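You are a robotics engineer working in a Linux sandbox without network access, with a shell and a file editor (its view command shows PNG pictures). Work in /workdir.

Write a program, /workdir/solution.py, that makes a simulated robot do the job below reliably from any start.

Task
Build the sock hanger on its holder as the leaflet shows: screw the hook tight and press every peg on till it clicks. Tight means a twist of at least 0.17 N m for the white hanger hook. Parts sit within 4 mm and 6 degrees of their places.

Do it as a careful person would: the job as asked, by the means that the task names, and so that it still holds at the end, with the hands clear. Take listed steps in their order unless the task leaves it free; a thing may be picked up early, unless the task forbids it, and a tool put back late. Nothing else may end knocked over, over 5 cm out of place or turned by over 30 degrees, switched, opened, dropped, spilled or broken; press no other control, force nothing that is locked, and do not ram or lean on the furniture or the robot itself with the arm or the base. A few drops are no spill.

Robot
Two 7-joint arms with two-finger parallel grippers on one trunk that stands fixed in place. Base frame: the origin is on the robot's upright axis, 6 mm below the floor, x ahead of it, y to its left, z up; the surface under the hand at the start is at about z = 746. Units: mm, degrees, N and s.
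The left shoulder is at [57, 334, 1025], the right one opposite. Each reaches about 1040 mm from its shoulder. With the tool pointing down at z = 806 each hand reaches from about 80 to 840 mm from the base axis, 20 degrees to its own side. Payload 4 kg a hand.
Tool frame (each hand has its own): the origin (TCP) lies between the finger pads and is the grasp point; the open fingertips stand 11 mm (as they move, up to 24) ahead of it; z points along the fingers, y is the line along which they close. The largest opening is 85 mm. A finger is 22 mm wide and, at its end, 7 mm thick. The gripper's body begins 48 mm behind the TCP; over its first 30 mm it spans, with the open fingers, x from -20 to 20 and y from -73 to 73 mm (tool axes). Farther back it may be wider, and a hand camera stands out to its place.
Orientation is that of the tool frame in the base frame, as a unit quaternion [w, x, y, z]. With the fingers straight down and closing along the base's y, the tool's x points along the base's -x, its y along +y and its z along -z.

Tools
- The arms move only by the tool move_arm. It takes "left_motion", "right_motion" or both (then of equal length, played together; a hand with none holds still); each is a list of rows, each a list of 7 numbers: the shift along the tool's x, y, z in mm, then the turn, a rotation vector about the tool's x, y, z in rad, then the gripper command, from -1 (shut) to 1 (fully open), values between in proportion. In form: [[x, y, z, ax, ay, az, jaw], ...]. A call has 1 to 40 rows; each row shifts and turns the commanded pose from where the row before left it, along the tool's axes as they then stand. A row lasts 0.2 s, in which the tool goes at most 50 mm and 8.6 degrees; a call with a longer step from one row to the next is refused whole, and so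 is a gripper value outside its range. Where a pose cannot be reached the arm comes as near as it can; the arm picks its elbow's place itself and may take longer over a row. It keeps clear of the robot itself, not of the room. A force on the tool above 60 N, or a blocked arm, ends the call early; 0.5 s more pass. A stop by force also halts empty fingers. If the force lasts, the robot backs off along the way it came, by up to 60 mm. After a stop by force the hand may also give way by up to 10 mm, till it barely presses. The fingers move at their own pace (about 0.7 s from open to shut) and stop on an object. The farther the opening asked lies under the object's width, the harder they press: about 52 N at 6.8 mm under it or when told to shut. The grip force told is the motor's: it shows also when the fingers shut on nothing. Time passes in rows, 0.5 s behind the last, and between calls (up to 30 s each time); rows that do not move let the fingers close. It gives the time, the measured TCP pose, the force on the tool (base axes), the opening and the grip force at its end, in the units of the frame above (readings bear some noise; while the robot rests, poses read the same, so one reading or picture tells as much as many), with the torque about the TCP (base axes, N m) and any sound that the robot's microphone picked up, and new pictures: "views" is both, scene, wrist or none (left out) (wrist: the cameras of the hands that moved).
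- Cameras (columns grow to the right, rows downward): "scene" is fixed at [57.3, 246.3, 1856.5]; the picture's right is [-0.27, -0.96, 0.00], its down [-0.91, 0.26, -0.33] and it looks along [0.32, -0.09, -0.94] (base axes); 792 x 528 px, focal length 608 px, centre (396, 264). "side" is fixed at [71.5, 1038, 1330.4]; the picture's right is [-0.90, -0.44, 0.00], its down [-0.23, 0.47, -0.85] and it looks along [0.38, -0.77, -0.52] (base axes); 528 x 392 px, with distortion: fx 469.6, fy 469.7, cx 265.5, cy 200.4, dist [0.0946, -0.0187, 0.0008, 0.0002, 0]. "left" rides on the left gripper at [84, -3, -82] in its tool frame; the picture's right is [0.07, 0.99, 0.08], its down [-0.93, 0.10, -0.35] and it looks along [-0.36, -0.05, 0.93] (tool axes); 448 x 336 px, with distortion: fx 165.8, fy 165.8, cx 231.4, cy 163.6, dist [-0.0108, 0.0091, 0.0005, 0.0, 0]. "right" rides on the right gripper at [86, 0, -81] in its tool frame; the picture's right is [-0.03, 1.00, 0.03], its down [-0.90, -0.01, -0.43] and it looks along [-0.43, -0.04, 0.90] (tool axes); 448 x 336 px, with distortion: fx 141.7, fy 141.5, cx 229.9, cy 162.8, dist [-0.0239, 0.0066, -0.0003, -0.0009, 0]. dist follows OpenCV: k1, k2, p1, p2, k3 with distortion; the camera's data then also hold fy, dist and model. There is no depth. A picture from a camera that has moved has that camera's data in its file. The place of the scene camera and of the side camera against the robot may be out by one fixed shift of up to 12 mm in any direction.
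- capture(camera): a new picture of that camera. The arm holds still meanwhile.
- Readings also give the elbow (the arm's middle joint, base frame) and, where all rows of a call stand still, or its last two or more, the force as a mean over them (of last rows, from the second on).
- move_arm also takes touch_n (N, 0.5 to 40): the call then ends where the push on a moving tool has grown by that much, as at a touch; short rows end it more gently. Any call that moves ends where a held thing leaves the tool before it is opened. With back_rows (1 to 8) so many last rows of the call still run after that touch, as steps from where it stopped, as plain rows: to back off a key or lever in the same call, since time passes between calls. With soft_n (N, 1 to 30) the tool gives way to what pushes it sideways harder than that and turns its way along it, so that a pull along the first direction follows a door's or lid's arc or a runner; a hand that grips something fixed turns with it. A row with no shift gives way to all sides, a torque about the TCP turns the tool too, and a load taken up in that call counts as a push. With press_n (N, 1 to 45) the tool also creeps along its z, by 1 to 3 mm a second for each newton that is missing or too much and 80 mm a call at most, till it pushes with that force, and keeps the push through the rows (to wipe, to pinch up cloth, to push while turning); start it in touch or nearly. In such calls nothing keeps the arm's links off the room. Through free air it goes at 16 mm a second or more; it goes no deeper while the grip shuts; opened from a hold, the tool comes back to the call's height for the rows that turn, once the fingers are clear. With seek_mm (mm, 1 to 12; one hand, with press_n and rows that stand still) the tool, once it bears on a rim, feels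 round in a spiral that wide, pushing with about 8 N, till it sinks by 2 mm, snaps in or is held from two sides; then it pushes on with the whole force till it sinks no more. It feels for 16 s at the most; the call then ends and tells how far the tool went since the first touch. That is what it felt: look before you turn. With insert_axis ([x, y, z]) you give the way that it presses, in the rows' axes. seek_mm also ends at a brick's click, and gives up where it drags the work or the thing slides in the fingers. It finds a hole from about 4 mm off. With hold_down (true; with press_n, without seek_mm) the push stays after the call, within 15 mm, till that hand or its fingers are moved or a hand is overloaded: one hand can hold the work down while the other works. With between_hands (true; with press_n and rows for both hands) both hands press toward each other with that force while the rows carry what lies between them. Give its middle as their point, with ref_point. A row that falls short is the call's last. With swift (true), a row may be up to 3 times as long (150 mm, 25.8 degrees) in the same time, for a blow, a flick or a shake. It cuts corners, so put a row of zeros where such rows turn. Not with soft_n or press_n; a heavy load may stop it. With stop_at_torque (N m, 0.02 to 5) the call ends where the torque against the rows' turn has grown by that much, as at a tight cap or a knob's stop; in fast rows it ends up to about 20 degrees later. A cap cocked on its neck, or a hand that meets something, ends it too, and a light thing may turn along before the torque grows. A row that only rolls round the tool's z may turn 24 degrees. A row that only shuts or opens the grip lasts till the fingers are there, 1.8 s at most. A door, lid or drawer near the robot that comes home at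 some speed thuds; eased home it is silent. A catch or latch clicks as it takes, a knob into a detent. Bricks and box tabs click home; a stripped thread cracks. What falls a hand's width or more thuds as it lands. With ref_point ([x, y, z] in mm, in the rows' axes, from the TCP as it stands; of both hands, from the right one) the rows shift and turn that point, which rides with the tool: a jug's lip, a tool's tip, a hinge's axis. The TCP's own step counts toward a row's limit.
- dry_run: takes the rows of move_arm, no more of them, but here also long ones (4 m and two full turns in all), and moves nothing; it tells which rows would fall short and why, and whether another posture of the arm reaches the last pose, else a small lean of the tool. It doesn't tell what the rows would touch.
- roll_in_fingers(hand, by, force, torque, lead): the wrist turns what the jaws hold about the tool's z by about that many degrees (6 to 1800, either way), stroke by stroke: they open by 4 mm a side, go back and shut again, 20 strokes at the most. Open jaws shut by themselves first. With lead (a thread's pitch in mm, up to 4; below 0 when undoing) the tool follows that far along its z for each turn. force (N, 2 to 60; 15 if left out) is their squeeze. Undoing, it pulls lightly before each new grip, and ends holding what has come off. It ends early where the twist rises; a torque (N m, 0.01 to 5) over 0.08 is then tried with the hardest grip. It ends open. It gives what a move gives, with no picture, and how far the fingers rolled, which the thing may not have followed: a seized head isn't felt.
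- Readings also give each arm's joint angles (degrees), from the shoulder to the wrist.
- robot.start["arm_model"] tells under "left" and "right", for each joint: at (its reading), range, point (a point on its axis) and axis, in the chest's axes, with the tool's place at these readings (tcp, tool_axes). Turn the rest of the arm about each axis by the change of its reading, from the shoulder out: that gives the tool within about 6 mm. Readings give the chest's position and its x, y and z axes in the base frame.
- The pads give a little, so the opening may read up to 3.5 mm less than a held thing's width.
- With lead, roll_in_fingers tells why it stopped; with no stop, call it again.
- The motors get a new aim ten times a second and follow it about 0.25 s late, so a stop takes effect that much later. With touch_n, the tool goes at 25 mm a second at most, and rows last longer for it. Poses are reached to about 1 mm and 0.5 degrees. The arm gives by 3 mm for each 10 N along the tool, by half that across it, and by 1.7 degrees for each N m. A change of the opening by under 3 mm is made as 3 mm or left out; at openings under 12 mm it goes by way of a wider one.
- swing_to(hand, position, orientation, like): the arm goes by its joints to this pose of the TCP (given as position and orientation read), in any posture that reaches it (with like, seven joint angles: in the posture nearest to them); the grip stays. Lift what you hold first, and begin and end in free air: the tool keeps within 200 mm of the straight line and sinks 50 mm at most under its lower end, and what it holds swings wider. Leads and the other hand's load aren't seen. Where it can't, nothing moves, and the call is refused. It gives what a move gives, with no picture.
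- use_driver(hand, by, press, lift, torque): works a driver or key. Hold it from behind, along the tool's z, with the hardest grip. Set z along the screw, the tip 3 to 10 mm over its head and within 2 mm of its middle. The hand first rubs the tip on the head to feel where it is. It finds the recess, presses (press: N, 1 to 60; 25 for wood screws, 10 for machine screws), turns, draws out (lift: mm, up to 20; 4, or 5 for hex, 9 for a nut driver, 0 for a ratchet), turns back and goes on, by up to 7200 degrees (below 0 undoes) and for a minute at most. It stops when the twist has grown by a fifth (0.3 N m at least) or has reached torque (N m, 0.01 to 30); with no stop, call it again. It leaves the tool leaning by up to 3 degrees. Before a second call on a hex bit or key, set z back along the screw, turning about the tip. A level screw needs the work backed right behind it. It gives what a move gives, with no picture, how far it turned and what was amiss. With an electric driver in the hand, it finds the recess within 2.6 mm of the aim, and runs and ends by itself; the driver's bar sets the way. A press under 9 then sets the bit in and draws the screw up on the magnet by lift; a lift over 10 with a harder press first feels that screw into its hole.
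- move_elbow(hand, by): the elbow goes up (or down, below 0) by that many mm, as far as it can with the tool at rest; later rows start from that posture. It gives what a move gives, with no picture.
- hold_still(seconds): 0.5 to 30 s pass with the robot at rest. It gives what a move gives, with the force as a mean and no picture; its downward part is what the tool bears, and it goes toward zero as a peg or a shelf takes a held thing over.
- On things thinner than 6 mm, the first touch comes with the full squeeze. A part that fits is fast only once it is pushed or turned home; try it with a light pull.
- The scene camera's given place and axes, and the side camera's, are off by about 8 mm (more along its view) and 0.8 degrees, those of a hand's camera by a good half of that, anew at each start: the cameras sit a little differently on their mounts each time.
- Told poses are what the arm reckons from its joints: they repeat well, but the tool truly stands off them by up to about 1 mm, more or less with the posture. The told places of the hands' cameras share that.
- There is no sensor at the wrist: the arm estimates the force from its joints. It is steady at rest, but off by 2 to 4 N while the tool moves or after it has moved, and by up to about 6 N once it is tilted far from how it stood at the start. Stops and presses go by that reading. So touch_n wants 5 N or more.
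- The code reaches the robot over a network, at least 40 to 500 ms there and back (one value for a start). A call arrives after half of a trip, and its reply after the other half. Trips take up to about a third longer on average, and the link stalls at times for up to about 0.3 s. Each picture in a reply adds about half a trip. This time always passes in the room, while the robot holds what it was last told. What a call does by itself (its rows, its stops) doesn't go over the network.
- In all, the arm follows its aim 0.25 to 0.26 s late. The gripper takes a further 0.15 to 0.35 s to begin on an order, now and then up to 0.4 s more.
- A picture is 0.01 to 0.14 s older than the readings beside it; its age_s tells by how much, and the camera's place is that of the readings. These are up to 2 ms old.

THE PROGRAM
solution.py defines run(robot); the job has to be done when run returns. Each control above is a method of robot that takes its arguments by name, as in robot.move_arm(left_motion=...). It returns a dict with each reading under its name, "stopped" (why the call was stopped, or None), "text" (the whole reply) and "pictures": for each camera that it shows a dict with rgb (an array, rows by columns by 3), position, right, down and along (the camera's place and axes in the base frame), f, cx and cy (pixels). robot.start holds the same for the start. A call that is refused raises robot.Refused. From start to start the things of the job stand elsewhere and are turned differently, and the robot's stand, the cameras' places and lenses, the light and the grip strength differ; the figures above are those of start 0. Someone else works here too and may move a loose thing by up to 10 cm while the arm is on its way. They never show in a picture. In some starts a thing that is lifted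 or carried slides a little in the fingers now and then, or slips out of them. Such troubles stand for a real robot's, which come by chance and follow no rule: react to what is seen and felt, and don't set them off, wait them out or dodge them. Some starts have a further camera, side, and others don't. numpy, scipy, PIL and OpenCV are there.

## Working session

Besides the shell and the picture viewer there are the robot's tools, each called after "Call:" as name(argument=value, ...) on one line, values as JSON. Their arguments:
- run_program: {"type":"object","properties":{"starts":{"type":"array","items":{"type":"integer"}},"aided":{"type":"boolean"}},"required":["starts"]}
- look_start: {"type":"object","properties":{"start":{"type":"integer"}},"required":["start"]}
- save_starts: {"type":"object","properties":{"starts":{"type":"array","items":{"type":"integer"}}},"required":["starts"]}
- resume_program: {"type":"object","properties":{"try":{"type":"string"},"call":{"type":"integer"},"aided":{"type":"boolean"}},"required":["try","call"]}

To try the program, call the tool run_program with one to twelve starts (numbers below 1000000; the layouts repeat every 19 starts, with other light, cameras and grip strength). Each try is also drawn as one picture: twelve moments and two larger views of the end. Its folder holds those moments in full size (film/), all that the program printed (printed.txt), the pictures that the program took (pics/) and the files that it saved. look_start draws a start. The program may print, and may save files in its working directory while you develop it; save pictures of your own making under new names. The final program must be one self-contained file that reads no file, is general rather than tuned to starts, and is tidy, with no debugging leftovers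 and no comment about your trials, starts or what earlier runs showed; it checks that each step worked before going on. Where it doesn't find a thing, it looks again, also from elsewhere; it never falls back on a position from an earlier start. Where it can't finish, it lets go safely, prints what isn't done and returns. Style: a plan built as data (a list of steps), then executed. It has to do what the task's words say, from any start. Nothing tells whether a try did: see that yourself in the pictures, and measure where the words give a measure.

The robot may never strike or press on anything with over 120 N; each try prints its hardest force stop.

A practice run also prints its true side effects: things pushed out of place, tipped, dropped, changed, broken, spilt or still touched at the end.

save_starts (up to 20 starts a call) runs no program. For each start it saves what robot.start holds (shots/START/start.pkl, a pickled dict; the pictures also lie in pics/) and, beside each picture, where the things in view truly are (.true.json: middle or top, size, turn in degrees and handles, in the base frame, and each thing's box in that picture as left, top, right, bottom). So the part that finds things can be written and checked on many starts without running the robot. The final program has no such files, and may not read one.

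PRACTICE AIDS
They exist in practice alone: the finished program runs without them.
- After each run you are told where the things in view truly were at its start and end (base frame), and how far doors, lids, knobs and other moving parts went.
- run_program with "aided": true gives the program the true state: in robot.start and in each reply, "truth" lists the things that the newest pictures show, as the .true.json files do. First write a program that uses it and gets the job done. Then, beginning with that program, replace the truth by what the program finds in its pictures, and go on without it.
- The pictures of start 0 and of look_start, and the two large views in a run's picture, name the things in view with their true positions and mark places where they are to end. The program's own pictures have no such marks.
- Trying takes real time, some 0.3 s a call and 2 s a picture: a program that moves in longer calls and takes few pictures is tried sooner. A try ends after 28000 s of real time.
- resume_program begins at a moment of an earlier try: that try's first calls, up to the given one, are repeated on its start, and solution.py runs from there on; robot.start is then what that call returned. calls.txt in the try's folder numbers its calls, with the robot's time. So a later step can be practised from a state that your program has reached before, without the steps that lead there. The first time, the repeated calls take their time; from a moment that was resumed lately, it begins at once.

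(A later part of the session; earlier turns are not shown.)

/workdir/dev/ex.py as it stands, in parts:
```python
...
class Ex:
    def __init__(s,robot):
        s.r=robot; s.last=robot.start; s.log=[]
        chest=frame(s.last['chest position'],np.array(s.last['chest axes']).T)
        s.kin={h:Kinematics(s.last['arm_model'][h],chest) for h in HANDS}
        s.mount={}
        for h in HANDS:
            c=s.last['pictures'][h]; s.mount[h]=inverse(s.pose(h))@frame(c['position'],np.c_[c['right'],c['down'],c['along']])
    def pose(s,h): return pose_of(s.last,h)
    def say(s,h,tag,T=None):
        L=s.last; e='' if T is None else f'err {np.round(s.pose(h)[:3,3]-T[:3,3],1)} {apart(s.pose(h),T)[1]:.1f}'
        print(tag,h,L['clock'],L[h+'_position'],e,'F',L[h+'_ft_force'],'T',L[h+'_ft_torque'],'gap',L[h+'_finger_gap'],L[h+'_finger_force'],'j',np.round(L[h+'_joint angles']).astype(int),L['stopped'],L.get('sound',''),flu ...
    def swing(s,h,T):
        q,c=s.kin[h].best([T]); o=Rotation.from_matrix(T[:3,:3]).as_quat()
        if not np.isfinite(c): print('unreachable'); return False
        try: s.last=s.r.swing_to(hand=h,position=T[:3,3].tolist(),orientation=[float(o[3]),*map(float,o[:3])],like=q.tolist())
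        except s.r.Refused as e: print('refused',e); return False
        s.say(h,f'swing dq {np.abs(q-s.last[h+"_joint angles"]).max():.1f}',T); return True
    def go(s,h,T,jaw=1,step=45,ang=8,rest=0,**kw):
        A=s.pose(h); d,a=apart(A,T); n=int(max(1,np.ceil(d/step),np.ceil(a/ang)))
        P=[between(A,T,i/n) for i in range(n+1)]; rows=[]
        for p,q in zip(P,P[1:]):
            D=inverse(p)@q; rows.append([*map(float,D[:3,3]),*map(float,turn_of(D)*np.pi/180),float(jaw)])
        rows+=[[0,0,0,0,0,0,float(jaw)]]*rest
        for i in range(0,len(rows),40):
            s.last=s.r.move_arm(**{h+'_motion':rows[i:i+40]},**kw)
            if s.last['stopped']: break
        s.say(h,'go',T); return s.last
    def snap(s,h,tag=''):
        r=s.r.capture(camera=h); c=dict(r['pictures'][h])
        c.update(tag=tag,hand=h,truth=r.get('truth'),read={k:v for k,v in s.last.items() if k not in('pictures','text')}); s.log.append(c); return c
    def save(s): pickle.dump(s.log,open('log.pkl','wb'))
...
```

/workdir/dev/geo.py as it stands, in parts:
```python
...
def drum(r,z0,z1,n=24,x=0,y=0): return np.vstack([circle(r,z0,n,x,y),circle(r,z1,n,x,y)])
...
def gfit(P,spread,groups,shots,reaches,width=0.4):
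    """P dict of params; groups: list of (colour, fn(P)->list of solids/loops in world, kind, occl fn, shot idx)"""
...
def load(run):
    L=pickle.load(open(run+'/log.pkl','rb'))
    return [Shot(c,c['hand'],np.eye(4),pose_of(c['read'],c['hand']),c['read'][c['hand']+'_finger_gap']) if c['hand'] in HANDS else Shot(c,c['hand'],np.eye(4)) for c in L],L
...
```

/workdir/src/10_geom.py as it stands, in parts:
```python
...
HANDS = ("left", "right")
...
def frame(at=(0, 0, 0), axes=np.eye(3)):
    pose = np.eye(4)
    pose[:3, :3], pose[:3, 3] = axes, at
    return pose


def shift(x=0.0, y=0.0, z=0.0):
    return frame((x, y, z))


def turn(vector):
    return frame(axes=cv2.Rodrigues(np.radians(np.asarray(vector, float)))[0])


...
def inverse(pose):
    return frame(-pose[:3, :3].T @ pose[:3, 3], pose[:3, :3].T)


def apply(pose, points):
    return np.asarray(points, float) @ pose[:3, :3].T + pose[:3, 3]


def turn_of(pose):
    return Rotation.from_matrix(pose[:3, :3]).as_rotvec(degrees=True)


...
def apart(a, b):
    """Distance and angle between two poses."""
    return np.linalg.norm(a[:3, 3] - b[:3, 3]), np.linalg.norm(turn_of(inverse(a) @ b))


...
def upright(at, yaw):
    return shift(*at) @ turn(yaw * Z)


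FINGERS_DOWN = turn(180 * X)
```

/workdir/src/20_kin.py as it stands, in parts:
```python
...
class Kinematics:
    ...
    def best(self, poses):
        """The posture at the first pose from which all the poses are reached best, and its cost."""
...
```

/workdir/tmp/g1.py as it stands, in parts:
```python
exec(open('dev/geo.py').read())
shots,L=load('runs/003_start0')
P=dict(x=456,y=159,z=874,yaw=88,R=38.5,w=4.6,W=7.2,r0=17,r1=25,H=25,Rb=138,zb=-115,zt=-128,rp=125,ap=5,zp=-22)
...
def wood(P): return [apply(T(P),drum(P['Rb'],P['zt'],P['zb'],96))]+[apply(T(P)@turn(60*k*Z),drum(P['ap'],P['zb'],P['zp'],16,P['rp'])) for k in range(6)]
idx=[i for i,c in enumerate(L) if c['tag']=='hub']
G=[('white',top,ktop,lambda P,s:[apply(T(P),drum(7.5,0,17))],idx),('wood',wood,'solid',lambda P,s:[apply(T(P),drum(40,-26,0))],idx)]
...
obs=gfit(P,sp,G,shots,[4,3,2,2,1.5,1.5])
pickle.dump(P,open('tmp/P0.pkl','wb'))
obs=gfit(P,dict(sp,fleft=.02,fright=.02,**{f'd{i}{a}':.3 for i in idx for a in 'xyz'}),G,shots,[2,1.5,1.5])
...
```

```bash
cd /workdir; cat >> dev/ex.py <<'E'
import sys
sys.stdout=open('out.txt','w')
def tipz(gap): return np.sqrt(57.5**2-(gap/2-5.7)**2)-33
def jaw(g): return g/42.5-1
HUB=upright([454.3,159.0,862.8],88.4)
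E
cat > dev/e3.py <<'E'
def run(robot):
    b=Ex(robot); h='left'
    b.go('right',upright([230,-420,1120],150)@FINGERS_DOWN)
    arms=[(392,396,3),(337,344,180),(283,176,-99),(648,334,7),(611,246,-25),(609,445,62)]
    slots=[5,1,3,4,2,0]
    G=shift(42,0,3+24.5)@turn(180*Z)@FINGERS_DOWN
    for n,((x,y,yaw),k) in enumerate(zip(arms,slots)):
        A=upright([x,y,746],yaw)@shift(-67.4)
        b.swing(h,shift(z=170)@A@G)
        if n==0:
            T=shift(z=150)@A@G
            b.go(h,T,jaw(35))
            for i in range(3):
                b.last=robot.move_arm(left_motion=[[0,0,0,0,0,0,jaw(35)]]); b.say(h,'zero',T)
            b.last=robot.hold_still(seconds=1); b.say(h,'hold',T)
            for i in range(4): b.go(h,T,jaw(35))
            for i in range(6):
                b.last=robot.move_arm(left_motion=[[0.3*(1 if i<3 else -1),0,0,0,0,0,jaw(35)]],views='wrist' if i>3 else 'none'); b.say(h,'small',T)
                if i>3: print(apply(inverse(b.pose(h)),b.last['pictures'][h]['position']))
        b.go(h,shift(z=30)@A@G,jaw(35)); b.snap(h,'pre')
        b.go(h,A@G,jaw(35),step=10)
        b.go(h,A@G,-1,rest=4)
        b.go(h,shift(z=170)@A@G,-1)
        S=shift(0,-.3,0)@HUB@turn(60*k*Z)@shift(18.6,0,-22.3)
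        b.swing(h,shift(z=70)@S@G)
        b.go(h,shift(z=26)@S@G,-1,step=20); b.go(h,shift(z=26)@S@G,-1); b.snap(h,'hover')
        b.go(h,shift(z=-2)@S@G,-1,step=3,touch_n=8)
        print(b.last['text'][:300] if n==0 else '')
        z=(inverse(S)@b.pose(h)@inverse(G))[:3,3]; print('rel',z)
        if z[2]>5:
            b.last=robot.move_arm(left_motion=[[0,0,0,0,0,0,-1]]*5,press_n=10,seek_mm=3); b.say(h,'seek'); print([l for l in b.last['text'].split('\n') if not l.startswith(('left','right','chest'))])
            print('rel',(inverse(S)@b.pose(h)@inverse(G))[:3,3])
        b.snap(h,'in')
        b.go(h,b.pose(h),jaw(30),rest=3)
        b.go(h,shift(z=80)@b.pose(h),jaw(30)); b.snap(h,'after')
    b.save()
E
cat src/10_geom.py src/20_kin.py dev/ex.py dev/e3.py > solution.py
```

```text
(no output)
```

Call:
run_program(starts=[0], aided=true)

```text
start 0: the program ran to its end; ended at 200 s after 106 calls; force stops 1, the hardest at 70 N; side effects: none; picture: runs/004_start0/film.png
truly, at the start (base frame, mm): teal hanger arm middle [283.0, 176.0, 757.0], turned -99.0 degrees; teal hanger arm middle [337.0, 344.0, 757.0], turned 180.0 degrees; teal hanger arm middle [392.0, 396.0, 757.0], turned 3.0 degrees; teal hanger arm middle [648.0, 334.0, 757.0], turned 7.0 degrees; teal hanger arm middle [611.0, 246.0, 757.0], turned -25.0 degrees; teal hanger arm middle [609.0, 445.0, 757.0], turned 62.0 degrees; white hanger hook middle [327.0, 585.0, 778.0], turned 58.0 degrees; yellow sock peg middle [653.0, -97.0, 794.0], turned -119.0 degrees; yellow sock peg middle [399.0, -66.0, 794.0], turned -101.0 degrees; yellow sock peg middle [337.0, -108.0, 794.0], turned -101.0 degrees; yellow sock peg middle [379.0, -170.0, 794.0], turned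 -101.0 degrees; yellow sock peg middle [628.0, -144.0, 794.0], turned -119.0 degrees; yellow sock peg middle [347.0, -56.0, 794.0], turned -101.0 degrees; pink sock peg middle [607.0, -72.0, 794.0], turned -119.0 degrees; pink sock peg middle [389.0, -118.0, 794.0], turned -101.0 degrees; pink sock peg middle [581.0, -119.0, 794.0], turned -119.0 degrees
truly, at the end (base frame, mm): teal hanger arm middle [451.0, 74.0, 851.0], turned -92.0 degrees; teal hanger arm middle [381.0, 203.0, 851.0], turned 149.0 degrees; teal hanger arm middle [601.0, 160.0, 760.0], turned -25.0 degrees; teal hanger arm middle [527.0, 113.0, 851.0], turned -33.0 degrees; teal hanger arm middle [612.0, 249.0, 757.0], turned -26.0 degrees; teal hanger arm middle [456.0, 244.0, 851.0], turned 88.0 degrees; white hanger hook middle [327.0, 585.0, 778.0], turned 58.0 degrees; yellow sock peg middle [653.0, -97.0, 794.0], turned -119.0 degrees; yellow sock peg middle [399.0, -66.0, 794.0], turned -101.0 degrees; yellow sock peg middle [337.0, -108.0, 794.0], turned -101.0 degrees; yellow sock peg middle [379.0, -170.0, 794.0], turned -101.0 degrees; yellow sock peg middle [628.0, -144.0, 794.0], turned -119.0 degrees; yellow sock peg middle [347.0, -56.0, 794.0], turned -101.0 degrees; pink sock peg middle [607.0, -72.0, 794.0], turned -119.0 degrees; pink sock peg middle [389.0, -118.0, 794.0], turned -101.0 degrees; pink sock peg middle [581.0, -119.0, 794.0], turned -119.0 degrees
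```

```bash
cd /workdir; sed 's/ j \[.*\] / /; s/ left / /' runs/004_start0/out.txt | cut -c1-210 | awk 'NR<36 || /rel|seek|None/==0 || /rel|seek/' | grep -v "^left_\|^right_"
```

```text
go right 3.1 [230.3, -419.8, 1120.1] err [0.3 0.2 0.1] 0.2 F [0.1, 2.2, -0.1] T [-0.58, 0.06, 0.14] gap 85.3 0.0 None 
swing dq 2.1 19.0 [367.0, 394.1, 943.5] err [ 0.4 -0.6  0. ] 0.2 F [1.1, 1.1, 1.0] T [0.05, 0.11, -0.1] gap 85.3 0.1 None 
go 20.7 [366.0, 394.9, 923.4] err [-0.6  0.2 -0.1] 0.3 F [0.4, 1.4, -0.1] T [-0.12, 0.05, -0.04] gap 35.6 0.0 None 
zero 21.4 [366.0, 394.9, 923.4] err [-0.6  0.2 -0.1] 0.3 F [0.4, 1.4, -0.1] T [-0.13, 0.06, -0.05] gap 35.6 0.1 None 
zero 22.2 [366.0, 394.9, 923.5] err [-0.6  0.2  0. ] 0.3 F [0.5, 1.4, -0.2] T [-0.11, 0.05, -0.04] gap 35.6 0.1 None 
zero 23.0 [366.0, 394.9, 923.5] err [-0.6  0.2  0. ] 0.3 F [0.4, 1.4, -0.2] T [-0.11, 0.05, -0.04] gap 35.6 0.1 None 
hold 24.6 [366.0, 394.9, 923.5] err [-0.6  0.2  0. ] 0.3 F [0.5, 1.4, -0.3] T [-0.11, 0.06, -0.04] gap 35.6 0.0 None 
go 25.3 [366.8, 394.7, 923.5] err [0.2 0.  0. ] 0.5 F [0.1, 0.9, 0.7] T [-0.07, -0.04, -0.07] gap 35.6 0.1 None 
go 26.1 [366.8, 394.9, 923.9] err [0.2 0.2 0.4] 0.6 F [-0.6, 1.0, 0.1] T [-0.09, -0.1, -0.1] gap 35.6 0.1 None 
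go 26.8 [366.8, 394.9, 922.7] err [ 0.2  0.2 -0.8] 0.2 F [0.6, 0.2, 0.6] T [0.07, 0.1, -0.06] gap 35.6 0.2 None 
go 27.6 [366.6, 393.9, 924.2] err [-0.  -0.8  0.7] 0.2 F [0.6, -0.1, 0.0] T [0.15, 0.14, -0.11] gap 35.6 0.1 None 
small 28.4 [365.9, 394.2, 924.0] err [-0.7 -0.5  0.5] 0.2 F [-0.4, 1.4, -0.2] T [0.01, -0.07, -0.11] gap 35.6 0.1 None 
small 29.1 [366.0, 394.2, 924.1] err [-0.6 -0.5  0.6] 0.2 F [-0.5, 1.4, -0.3] T [0.01, -0.08, -0.11] gap 35.6 0.1 None 
small 29.9 [366.0, 394.2, 924.0] err [-0.6 -0.5  0.5] 0.2 F [-0.4, 1.4, -0.3] T [0.01, -0.07, -0.11] gap 35.6 0.1 None 
small 30.7 [366.0, 394.2, 924.0] err [-0.6 -0.5  0.5] 0.2 F [-0.4, 1.4, -0.2] T [0.01, -0.07, -0.11] gap 35.6 0.0 None 
small 31.4 [366.0, 394.2, 924.0] err [-0.6 -0.5  0.5] 0.2 F [-0.4, 1.4, -0.2] T [0.0, -0.06, -0.11] gap 35.6 0.1 None 
[ 83.45741693  -1.62799233 -82.36685742]
small 32.2 [366.0, 394.2, 924.0] err [-0.6 -0.5  0.5] 0.2 F [-0.3, 1.3, -0.2] T [0.02, -0.07, -0.1] gap 35.6 0.1 None 
[ 83.45741693  -1.62799233 -82.36685742]
go 33.4 [366.1, 394.6, 803.5] err [-0.5 -0.1  0. ] 0.6 F [0.8, 0.6, 2.0] T [0.08, 0.17, 0.03] gap 35.6 0.0 None 
go 34.9 [367.1, 395.0, 773.3] err [ 0.5  0.3 -0.2] 0.2 F [0.9, 0.5, 0.1] T [-0.01, 0.21, 0.09] gap 35.6 0.1 None 
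go 36.5 [367.2, 394.0, 773.2] err [ 0.6 -0.7 -0.3] 0.5 F [-0.7, 1.2, 1.1] T [-0.15, 0.0, 0.03] gap 8.3 51.7 None 
go 37.8 [366.4, 395.1, 944.3] err [-0.2  0.4  0.8] 0.3 F [0.3, 0.4, -0.7] T [-0.14, 0.14, -0.05] gap 8.3 51.8 None 
swing dq 1.4 53.3 [507.8, 187.9, 937.8] err [ 0.2  0.4 -0.2] 0.4 F [0.8, 0.2, -0.3] T [-0.04, 0.19, -0.02] gap 8.3 51.8 None 
go 54.4 [507.0, 187.0, 894.3] err [-0.6 -0.5  0.3] 0.3 F [-0.1, 1.8, 0.3] T [-0.27, -0.01, 0.11] gap 8.3 52.0 None 
go 55.2 [507.6, 187.6, 893.9] err [-0.   0.1 -0.1] 0.3 F [0.2, 1.3, -0.4] T [-0.2, 0.06, 0.05] gap 8.3 51.8 None 
go 57.9 [508.6, 187.3, 867.5] err [ 1.  -0.2  1.5] 0.7 F [-1.2, 1.5, 3.7] T [-0.08, -0.3, 0.15] gap 8.3 52.0 None 
clock: 57.9
rel [ 0.92753518 -0.81916477 -0.74206271]

rel [ 0.45037539  0.05323138 -0.57581977]

rel [ 0.62411644 -0.20237702  0.91063053]

rel [0.49150901 0.31232105 0.03851227]
go 157.3 [592.4, 255.4, 814.2] err [ 4.4 -1.3 40.7] 4.0 F [0.9, 1.4, 0.4] T [-0.15, 0.16, -0.03] gap 35.3 0.1 stopped in row 5 (left hand): the force on the tool passed its limit at 70 N (the readings are from 
go 159.8 [584.3, 251.9, 852.1] err [ -3.7  -4.8 -91.4] 1.5 F [1.2, 0.9, 0.4] T [-0.15, 0.25, -0.13] gap 0.0 37.5 stopped in row 3 (left hand): the held thing left the tool; the commanded pose is now the measure

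rel [ 0.96436964 -0.55230998 -2.42061976]

rel [ 0.26715113  0.43452709 -0.53870396]
```

```bash
cd /workdir; grep stopped runs/004_start0/out.txt | sed 's/.*stopped/stopped/'; python3 - <<'E'
s=open('dev/ex.py').read()
s=s.replace("        s.mount={}\n","        s.mount={}; s.aim={h:s.pose(h) for h in HANDS}\n")
s=s.replace("        for h in HANDS:\n            c=s.last['pictures'][h];","        for h in HANDS:\n            c=s.last.get('pictures',{}).get(h) or robot.capture(camera=h)['pictures'][h];")
s=s.replace("        s.say(h,f'swing dq","        s.aim[h]=T; s.say(h,f'swing dq")
s=s.replace("A=s.pose(h); d,a=apart(A,T)","A=s.aim[h]; d,a=apart(A,T)")
s=s.replace("        s.say(h,'go',T); return","        s.aim[h]=s.pose(h) if s.last['stopped'] or 'press_n' in kw else T\n        s.say(h,'go',T); return")
s=s.replace("c.update(tag=tag,","c.update(tag=tag,aim=s.aim.get(h),")
s=s.replace("L['stopped'],L.get('sound','')","[l for l in L['text'].split('\\n') if not l.startswith(('left','right','chest','clock'))]")
open('dev/ex.py','w').write(s)
E
cat > dev/e4.py <<'E'
def run(robot):
    b=Ex(robot); h='left'; rng=np.random.default_rng(0)
    T=upright([510,160,915],180)@FINGERS_DOWN
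    b.swing(h,T); b.snap(h,'swing')
    for d in [(0.3,0,0)]*4+[(-.3,0,0)]*4+[(0,1,0)]*2+[(0,-1,0)]*2+[(0,0,20),(0,0,-10),(0,0,-10),(30,0,0),(-30,0,0),(-30,0,0),(30,0,0),(0,30,0),(0,-30,0),(0,-30,0),(0,30,0),(0,0,20),(0,0,-20),(0,0,0)]:
        T=shift(*d)@T; b.go(h,T); b.snap(h,str(d))
    b.save()
E
cat src/10_geom.py src/20_kin.py dev/ex.py dev/e4.py > solution.py
```

```text
stopped in row 5 (left hand): the force on the tool passed its limit at 70 N (the readings are from after the stop); the commanded pose is now the measured one 
stopped in row 3 (left hand): the held thing left the tool; the commanded pose is now the measured one 
```

Call:
run_program(starts=[0])

```text
start 0: the program ran to its end; ended at 27 s after 54 calls; force stops 0; side effects: none; picture: runs/005_start0/film.png
truly, at the start (base frame, mm): teal hanger arm middle [283.0, 176.0, 757.0], turned -99.0 degrees; teal hanger arm middle [337.0, 344.0, 757.0], turned 180.0 degrees; teal hanger arm middle [392.0, 396.0, 757.0], turned 3.0 degrees; teal hanger arm middle [648.0, 334.0, 757.0], turned 7.0 degrees; teal hanger arm middle [611.0, 246.0, 757.0], turned -25.0 degrees; teal hanger arm middle [609.0, 445.0, 757.0], turned 62.0 degrees; white hanger hook middle [327.0, 585.0, 778.0], turned 58.0 degrees; yellow sock peg middle [653.0, -97.0, 794.0], turned -119.0 degrees; yellow sock peg middle [399.0, -66.0, 794.0], turned -101.0 degrees; yellow sock peg middle [337.0, -108.0, 794.0], turned -101.0 degrees; yellow sock peg middle [379.0, -170.0, 794.0], turned -101.0 degrees; yellow sock peg middle [628.0, -144.0, 794.0], turned -119.0 degrees; yellow sock peg middle [347.0, -56.0, 794.0], turned -101.0 degrees; pink sock peg middle [607.0, -72.0, 794.0], turned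 -119.0 degrees; pink sock peg middle [389.0, -118.0, 794.0], turned -101.0 degrees; pink sock peg middle [581.0, -119.0, 794.0], turned -119.0 degrees
truly, at the end (base frame, mm): teal hanger arm middle [283.0, 176.0, 757.0], turned -99.0 degrees; teal hanger arm middle [337.0, 344.0, 757.0], turned 180.0 degrees; teal hanger arm middle [392.0, 396.0, 757.0], turned 3.0 degrees; teal hanger arm middle [648.0, 334.0, 757.0], turned 7.0 degrees; teal hanger arm middle [611.0, 246.0, 757.0], turned -25.0 degrees; teal hanger arm middle [609.0, 445.0, 757.0], turned 62.0 degrees; white hanger hook middle [327.0, 585.0, 778.0], turned 58.0 degrees; yellow sock peg middle [653.0, -97.0, 794.0], turned -119.0 degrees; yellow sock peg middle [399.0, -66.0, 794.0], turned -101.0 degrees; yellow sock peg middle [337.0, -108.0, 794.0], turned -101.0 degrees; yellow sock peg middle [379.0, -170.0, 794.0], turned -101.0 degrees; yellow sock peg middle [628.0, -144.0, 794.0], turned -119.0 degrees; yellow sock peg middle [347.0, -56.0, 794.0], turned -101.0 degrees; pink sock peg middle [607.0, -72.0, 794.0], turned -119.0 degrees; pink sock peg middle [389.0, -118.0, 794.0], turned -101.0 degrees; pink sock peg middle [581.0, -119.0, 794.0], turned -119.0 degrees
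```

```bash
cd /workdir; cat > tmp/g3.py <<'E'
src=open('tmp/g1.py').read().split("idx=[i for")[0].replace('003_start0','005_start0'); exec(src)
P=pickle.load(open('tmp/P0.pkl','rb')); import io,contextlib
M=[inverse(s.tool)@s.told for s in shots]; M0=frame(np.mean([m[:3,3] for m in M],0),Rotation.from_matrix([m[:3,:3] for m in M]).mean().as_matrix())
print('step | reading-aim | camtool-aim (pos, rot) | hub by cam pose')
for i,s in enumerate(shots):
    Q=dict(P); G=[('white',top,ktop,lambda P,s:[apply(T(P),drum(7.5,0,17))],[i]),('wood',wood,'solid',lambda P,s:[apply(T(P),drum(40,-26,0))],[i])]
    with contextlib.redirect_stdout(io.StringIO()): gfit(Q,dict(x=3,y=3,z=3,yaw=2),G,shots,[2,1.5,1.5])
    A=L[i]['aim']; C=s.told@inverse(M0)
    print(f"{L[i]['tag']:14s}",np.round(s.tool[:3,3]-A[:3,3],1),np.round(C[:3,3]-A[:3,3],1),turn_of(C@inverse(A)).round(1),np.round([Q['x']-454.3,Q['y']-159,Q['z']-862.8,Q['yaw']-88.4],1))
E
python3 tmp/g3.py
```

```text
step | reading-aim | camtool-aim (pos, rot) | hub by cam pose
swing          [ 0.6 -0.3  0.4] [ 0.4 -0.2  0.3] [ 0.2  0.1 -0.1] [-0.2 -0.2 -0.2  0.1]
(0.3, 0, 0)    [ 0.1  0.  -0.1] [ 0.1 -0.1  0.1] [ 0.2  0.1 -0.1] [-0.1 -0.5 -0.   0.1]
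(0.3, 0, 0)    [-0.2 -0.1  0. ] [-0.2 -0.1  0.1] [ 0.2  0.1 -0.1] [-0.1 -0.5 -0.1  0.1]
(0.3, 0, 0)    [-0.5 -0.1  0. ] [-0.5 -0.1  0.1] [ 0.2  0.1 -0.1] [-0.1 -0.5 -0.1  0.1]
(0.3, 0, 0)    [ 0.3 -0.2  0.1] [ 0.2 -0.1 -0.2] [ 0.2  0.1 -0.1] [-0.1 -0.2 -0.3  0.1]
(-0.3, 0, 0)   [ 0.6 -0.1  0.2] [ 0.4  0.  -0.2] [ 0.2  0.1 -0.1] [-0.1 -0.1 -0.3  0.1]
(-0.3, 0, 0)   [-0.3  0.1  0.1] [-0.4 -0.1  0.1] [ 0.2  0.1 -0.2] [-0.2 -0.4 -0.   0.1]
(-0.3, 0, 0)   [0.1 0.1 0.1] [-0.  -0.1  0.1] [ 0.2  0.1 -0.1] [-0.2 -0.4 -0.1  0. ]
(-0.3, 0, 0)   [0.3 0.1 0.1] [ 0.3 -0.1  0. ] [ 0.2  0.1 -0.1] [-0.2 -0.4 -0.1  0.1]
(0, 1, 0)      [-0.6  0.5  0.1] [-0.6  0.3  0.2] [ 0.2  0.1 -0.1] [-0.3 -0.4  0.1  0.1]
(0, 1, 0)      [-0.2  0.5  0.1] [-0.   0.3  0.1] [ 0.2  0.1 -0.1] [-0.1 -0.4 -0.1  0.1]
(0, -1, 0)     [-0.4  0.3  0.2] [-0.3  0.   0. ] [ 0.2  0.1 -0.2] [-0.  -0.4 -0.3  0. ]
(0, -1, 0)     [ 0.3 -0.3  0.1] [ 0.4 -0.   0.2] [ 0.2  0.1 -0.1] [-0.2 -0.2 -0.   0.1]
(0, 0, 20)     [-0.1  0.3 -0.2] [-0.2  0.4 -0.2] [ 0.2  0.1 -0.1] [-0.1 -0.3 -0.   0.1]
(0, 0, -10)    [-0.2  0.3  0.1] [0.  0.4 0.2] [ 0.2  0.1 -0.1] [-0.1 -0.3 -0.   0.1]
(0, 0, -10)    [ 0.4  0.2 -0.4] [ 0.1  0.3 -0.4] [ 0.2  0.1 -0.2] [-0.3 -0.3 -0.1  0. ]
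(30, 0, 0)     [-0.3  0.1  0. ] [ 0.1  0.3 -0. ] [ 0.2  0.2 -0.2] [ 0.8 -0.  -0.1  0. ]
(-30, 0, 0)    [-0.8 -0.3  0.4] [-0.5 -0.4  0.5] [ 0.2 -0.  -0.1] [-0.1 -0.6  0.2  0.1]
(-30, 0, 0)    [-0.6  0.3 -0.6] [-0.7  0.2 -0.2] [ 0.2  0.  -0.1] [-0.3 -0.4  0.5  0. ]
(30, 0, 0)     [ 0.  -0.2 -0.3] [ 0.1 -0.  -0.3] [ 0.2  0.2 -0.1] [ 0.  -0.2 -0.1  0.1]
(0, 30, 0)     [-0.6  0.3 -0.4] [-0.4  0.7 -0.5] [ 0.1  0.1 -0.1] [ 0.   0.5 -0.1  0.1]
(0, -30, 0)    [ 0.1 -0.1  0.5] [-0.1 -0.3  0.3] [ 0.2  0.1 -0.1] [-0.3 -0.9 -0.2 -0. ]
(0, -30, 0)    [-0.1  0.   0.5] [-0.1  0.1  0.5] [ 0.1  0.1 -0. ] [-0.4 -0.8 -0.5  0. ]
(0, 30, 0)     [-0.5  0.2 -0.1] [-0.3  0.4 -0. ] [ 0.1  0.  -0. ] [-0.2 -0.3  0.1  0.1]
(0, 0, 20)     [-0.4  0.2  0.4] [-0.4  0.2  0.3] [ 0.1 -0.  -0. ] [ 0.  -0.4 -0.2  0.1]
(0, 0, -20)    [ 0.  -0.1 -0.1] [-0.1 -0.2 -0. ] [ 0.1  0.1 -0. ] [-0.2 -0.5  0.1  0.1]
(0, 0, 0)      [ 0.  -0.2  0.3] [-0.1 -0.2  0.3] [ 0.1  0.  -0. ] [-0.2 -0.4 -0.   0.1]
```

```bash
cd /workdir
cat > dev/e5.py <<'E'
def run(robot):
    b=Ex(robot); h='left'
    b.go('right',upright([230,-420,1120],150)@FINGERS_DOWN)
    arms=[(611,246,-25),(283,176,-99),(392,396,3),(337,344,180),(648,334,7),(609,445,62)]
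    slots=[4,3,5,1,2,0]
    G=shift(42,0,3+24.5)@turn(180*Z)@FINGERS_DOWN
    H=shift(0,-.3,0)@HUB
    for n,((x,y,yaw),k) in enumerate(zip(arms,slots)):
        A=upright([x,y,746],yaw)@shift(-67.4)
        b.swing(h,shift(z=170)@A@G)
        b.go(h,shift(z=30)@A@G,jaw(35))
        b.go(h,A@G,jaw(35),step=10)
        b.go(h,A@G,-1)
        b.go(h,shift(z=170)@A@G,-1)
        S=H@turn(60*k*Z)@shift(18.6,0,-22.3)
        b.swing(h,shift(z=70)@S@G)
        E=S@shift(*[(0,0,0),(1.2,0,0),(0,1.2,0),(-1.2,0,0),(2,0,0),(0,-2,0)][n])
        b.go(h,shift(z=26)@E@G,-1,step=20,rest=1); b.snap(h,'hover')
        b.go(h,shift(z=-1)@E@G,-1,step=3,touch_n=8)
        z=(inverse(S)@b.pose(h)@inverse(G))[:3,3]; print('rel',z)
        if z[2]>5:
            b.go(h,b.aim[h],-1,rest=4,press_n=10,seek_mm=4)
            print('rel',(inverse(S)@b.pose(h)@inverse(G))[:3,3])
        b.snap(h,'in')
        b.go(h,b.aim[h],jaw(30))
        b.go(h,shift(z=80)@b.aim[h],jaw(30))
    print('HOOK')
    K=upright([298,538,782.5],58.5)@turn(94.3*Y)
    al=60
    G=shift(z=79.8)@turn(-al*Y)@shift(z=26.5+11)@turn(180*Z)@FINGERS_DOWN
    b.swing(h,shift(z=170)@K@G)
    b.go(h,K@G@shift(z=-40),jaw(40),rest=1); b.snap(h,'hookpre')
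    b.go(h,K@G,jaw(40),step=10)
    b.go(h,K@G,-1); b.snap(h,'hookgrip')
    b.go(h,shift(z=220)@K@G,-1,rest=1); b.snap(h,'hookup')
    opts=[(b.kin[h].best([shift(z=60)@H@turn(a*Z)@G,H@turn(a*Z)@G])[1],a) for a in range(0,360,15)]; print(opts)
    S=H@turn(min(opts)[1]*Z)
    b.swing(h,shift(z=70)@S@G)
    b.go(h,shift(z=24)@S@G,-1,step=20,rest=1); b.snap(h,'hookhover')
    b.go(h,shift(z=2)@S@G,-1,step=2,touch_n=6); print('rel',(inverse(S)@b.pose(h)@inverse(G))[:3,3]); b.snap(h,'hookon')
    b.go(h,b.aim[h],jaw(40)); b.snap(h,'hookfree')
    b.go(h,b.aim[h]@shift(z=-50),jaw(40),step=20,rest=1); b.snap(h,'hookfree')
    b.save()
E
cat src/10_geom.py src/20_kin.py dev/ex.py dev/e5.py > solution.py
```

```text
(no output)
```

Call:
run_program(starts=[0], aided=true)

```text
start 0: the program ran to its end; ended at 206 s after 93 calls; force stops 2, the hardest at 78 N; side effects: none; picture: runs/006_start0/film.png
truly, at the start (base frame, mm): teal hanger arm middle [283.0, 176.0, 757.0], turned -99.0 degrees; teal hanger arm middle [337.0, 344.0, 757.0], turned 180.0 degrees; teal hanger arm middle [392.0, 396.0, 757.0], turned 3.0 degrees; teal hanger arm middle [648.0, 334.0, 757.0], turned 7.0 degrees; teal hanger arm middle [611.0, 246.0, 757.0], turned -25.0 degrees; teal hanger arm middle [609.0, 445.0, 757.0], turned 62.0 degrees; white hanger hook middle [327.0, 585.0, 778.0], turned 58.0 degrees; yellow sock peg middle [653.0, -97.0, 794.0], turned -119.0 degrees; yellow sock peg middle [399.0, -66.0, 794.0], turned -101.0 degrees; yellow sock peg middle [337.0, -108.0, 794.0], turned -101.0 degrees; yellow sock peg middle [379.0, -170.0, 794.0], turned -101.0 degrees; yellow sock peg middle [628.0, -144.0, 794.0], turned -119.0 degrees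; yellow sock peg middle [347.0, -56.0, 794.0], turned -101.0 degrees; pink sock peg middle [607.0, -72.0, 794.0], turned -119.0 degrees; pink sock peg middle [389.0, -118.0, 794.0], turned -101.0 degrees; pink sock peg middle [581.0, -119.0, 794.0], turned -119.0 degrees
truly, at the end (base frame, mm): teal hanger arm middle [451.0, 73.0, 851.0], turned -91.0 degrees; teal hanger arm middle [381.0, 204.0, 851.0], turned 149.0 degrees; teal hanger arm middle [529.0, 200.0, 851.0], turned 29.0 degrees; teal hanger arm middle [379.0, 118.0, 851.0], turned -151.0 degrees; teal hanger arm middle [611.0, 246.0, 757.0], turned -25.0 degrees; teal hanger arm middle [458.0, 245.0, 851.0], turned 88.0 degrees; white hanger hook middle [454.0, 159.0, 927.0], turned 73.0 degrees; yellow sock peg middle [653.0, -97.0, 794.0], turned -119.0 degrees; yellow sock peg middle [399.0, -66.0, 794.0], turned -101.0 degrees; yellow sock peg middle [337.0, -108.0, 794.0], turned -101.0 degrees; yellow sock peg middle [379.0, -170.0, 794.0], turned -101.0 degrees; yellow sock peg middle [628.0, -144.0, 794.0], turned -119.0 degrees; yellow sock peg middle [347.0, -56.0, 794.0], turned -101.0 degrees; pink sock peg middle [607.0, -72.0, 794.0], turned -119.0 degrees; pink sock peg middle [389.0, -118.0, 794.0], turned -101.0 degrees; pink sock peg middle [581.0, -119.0, 794.0], turned -119.0 degrees
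```

Call:
save_starts(starts=[19,20,30,32,38,57])

```text
shots/19: start.pkl, pics/000_scene.true.json, pics/000_right.true.json, pics/000_left.true.json, pics/000_side.true.json
shots/20: start.pkl, pics/000_scene.true.json, pics/000_right.true.json, pics/000_left.true.json, pics/000_side.true.json
shots/30: start.pkl, pics/000_scene.true.json, pics/000_right.true.json, pics/000_left.true.json, pics/000_side.true.json
shots/32: start.pkl, pics/000_scene.true.json, pics/000_right.true.json, pics/000_left.true.json, pics/000_side.true.json
shots/38: start.pkl, pics/000_scene.true.json, pics/000_right.true.json, pics/000_left.true.json, pics/000_side.true.json
shots/57: start.pkl, pics/000_scene.true.json, pics/000_right.true.json, pics/000_left.true.json, pics/000_side.true.json
```

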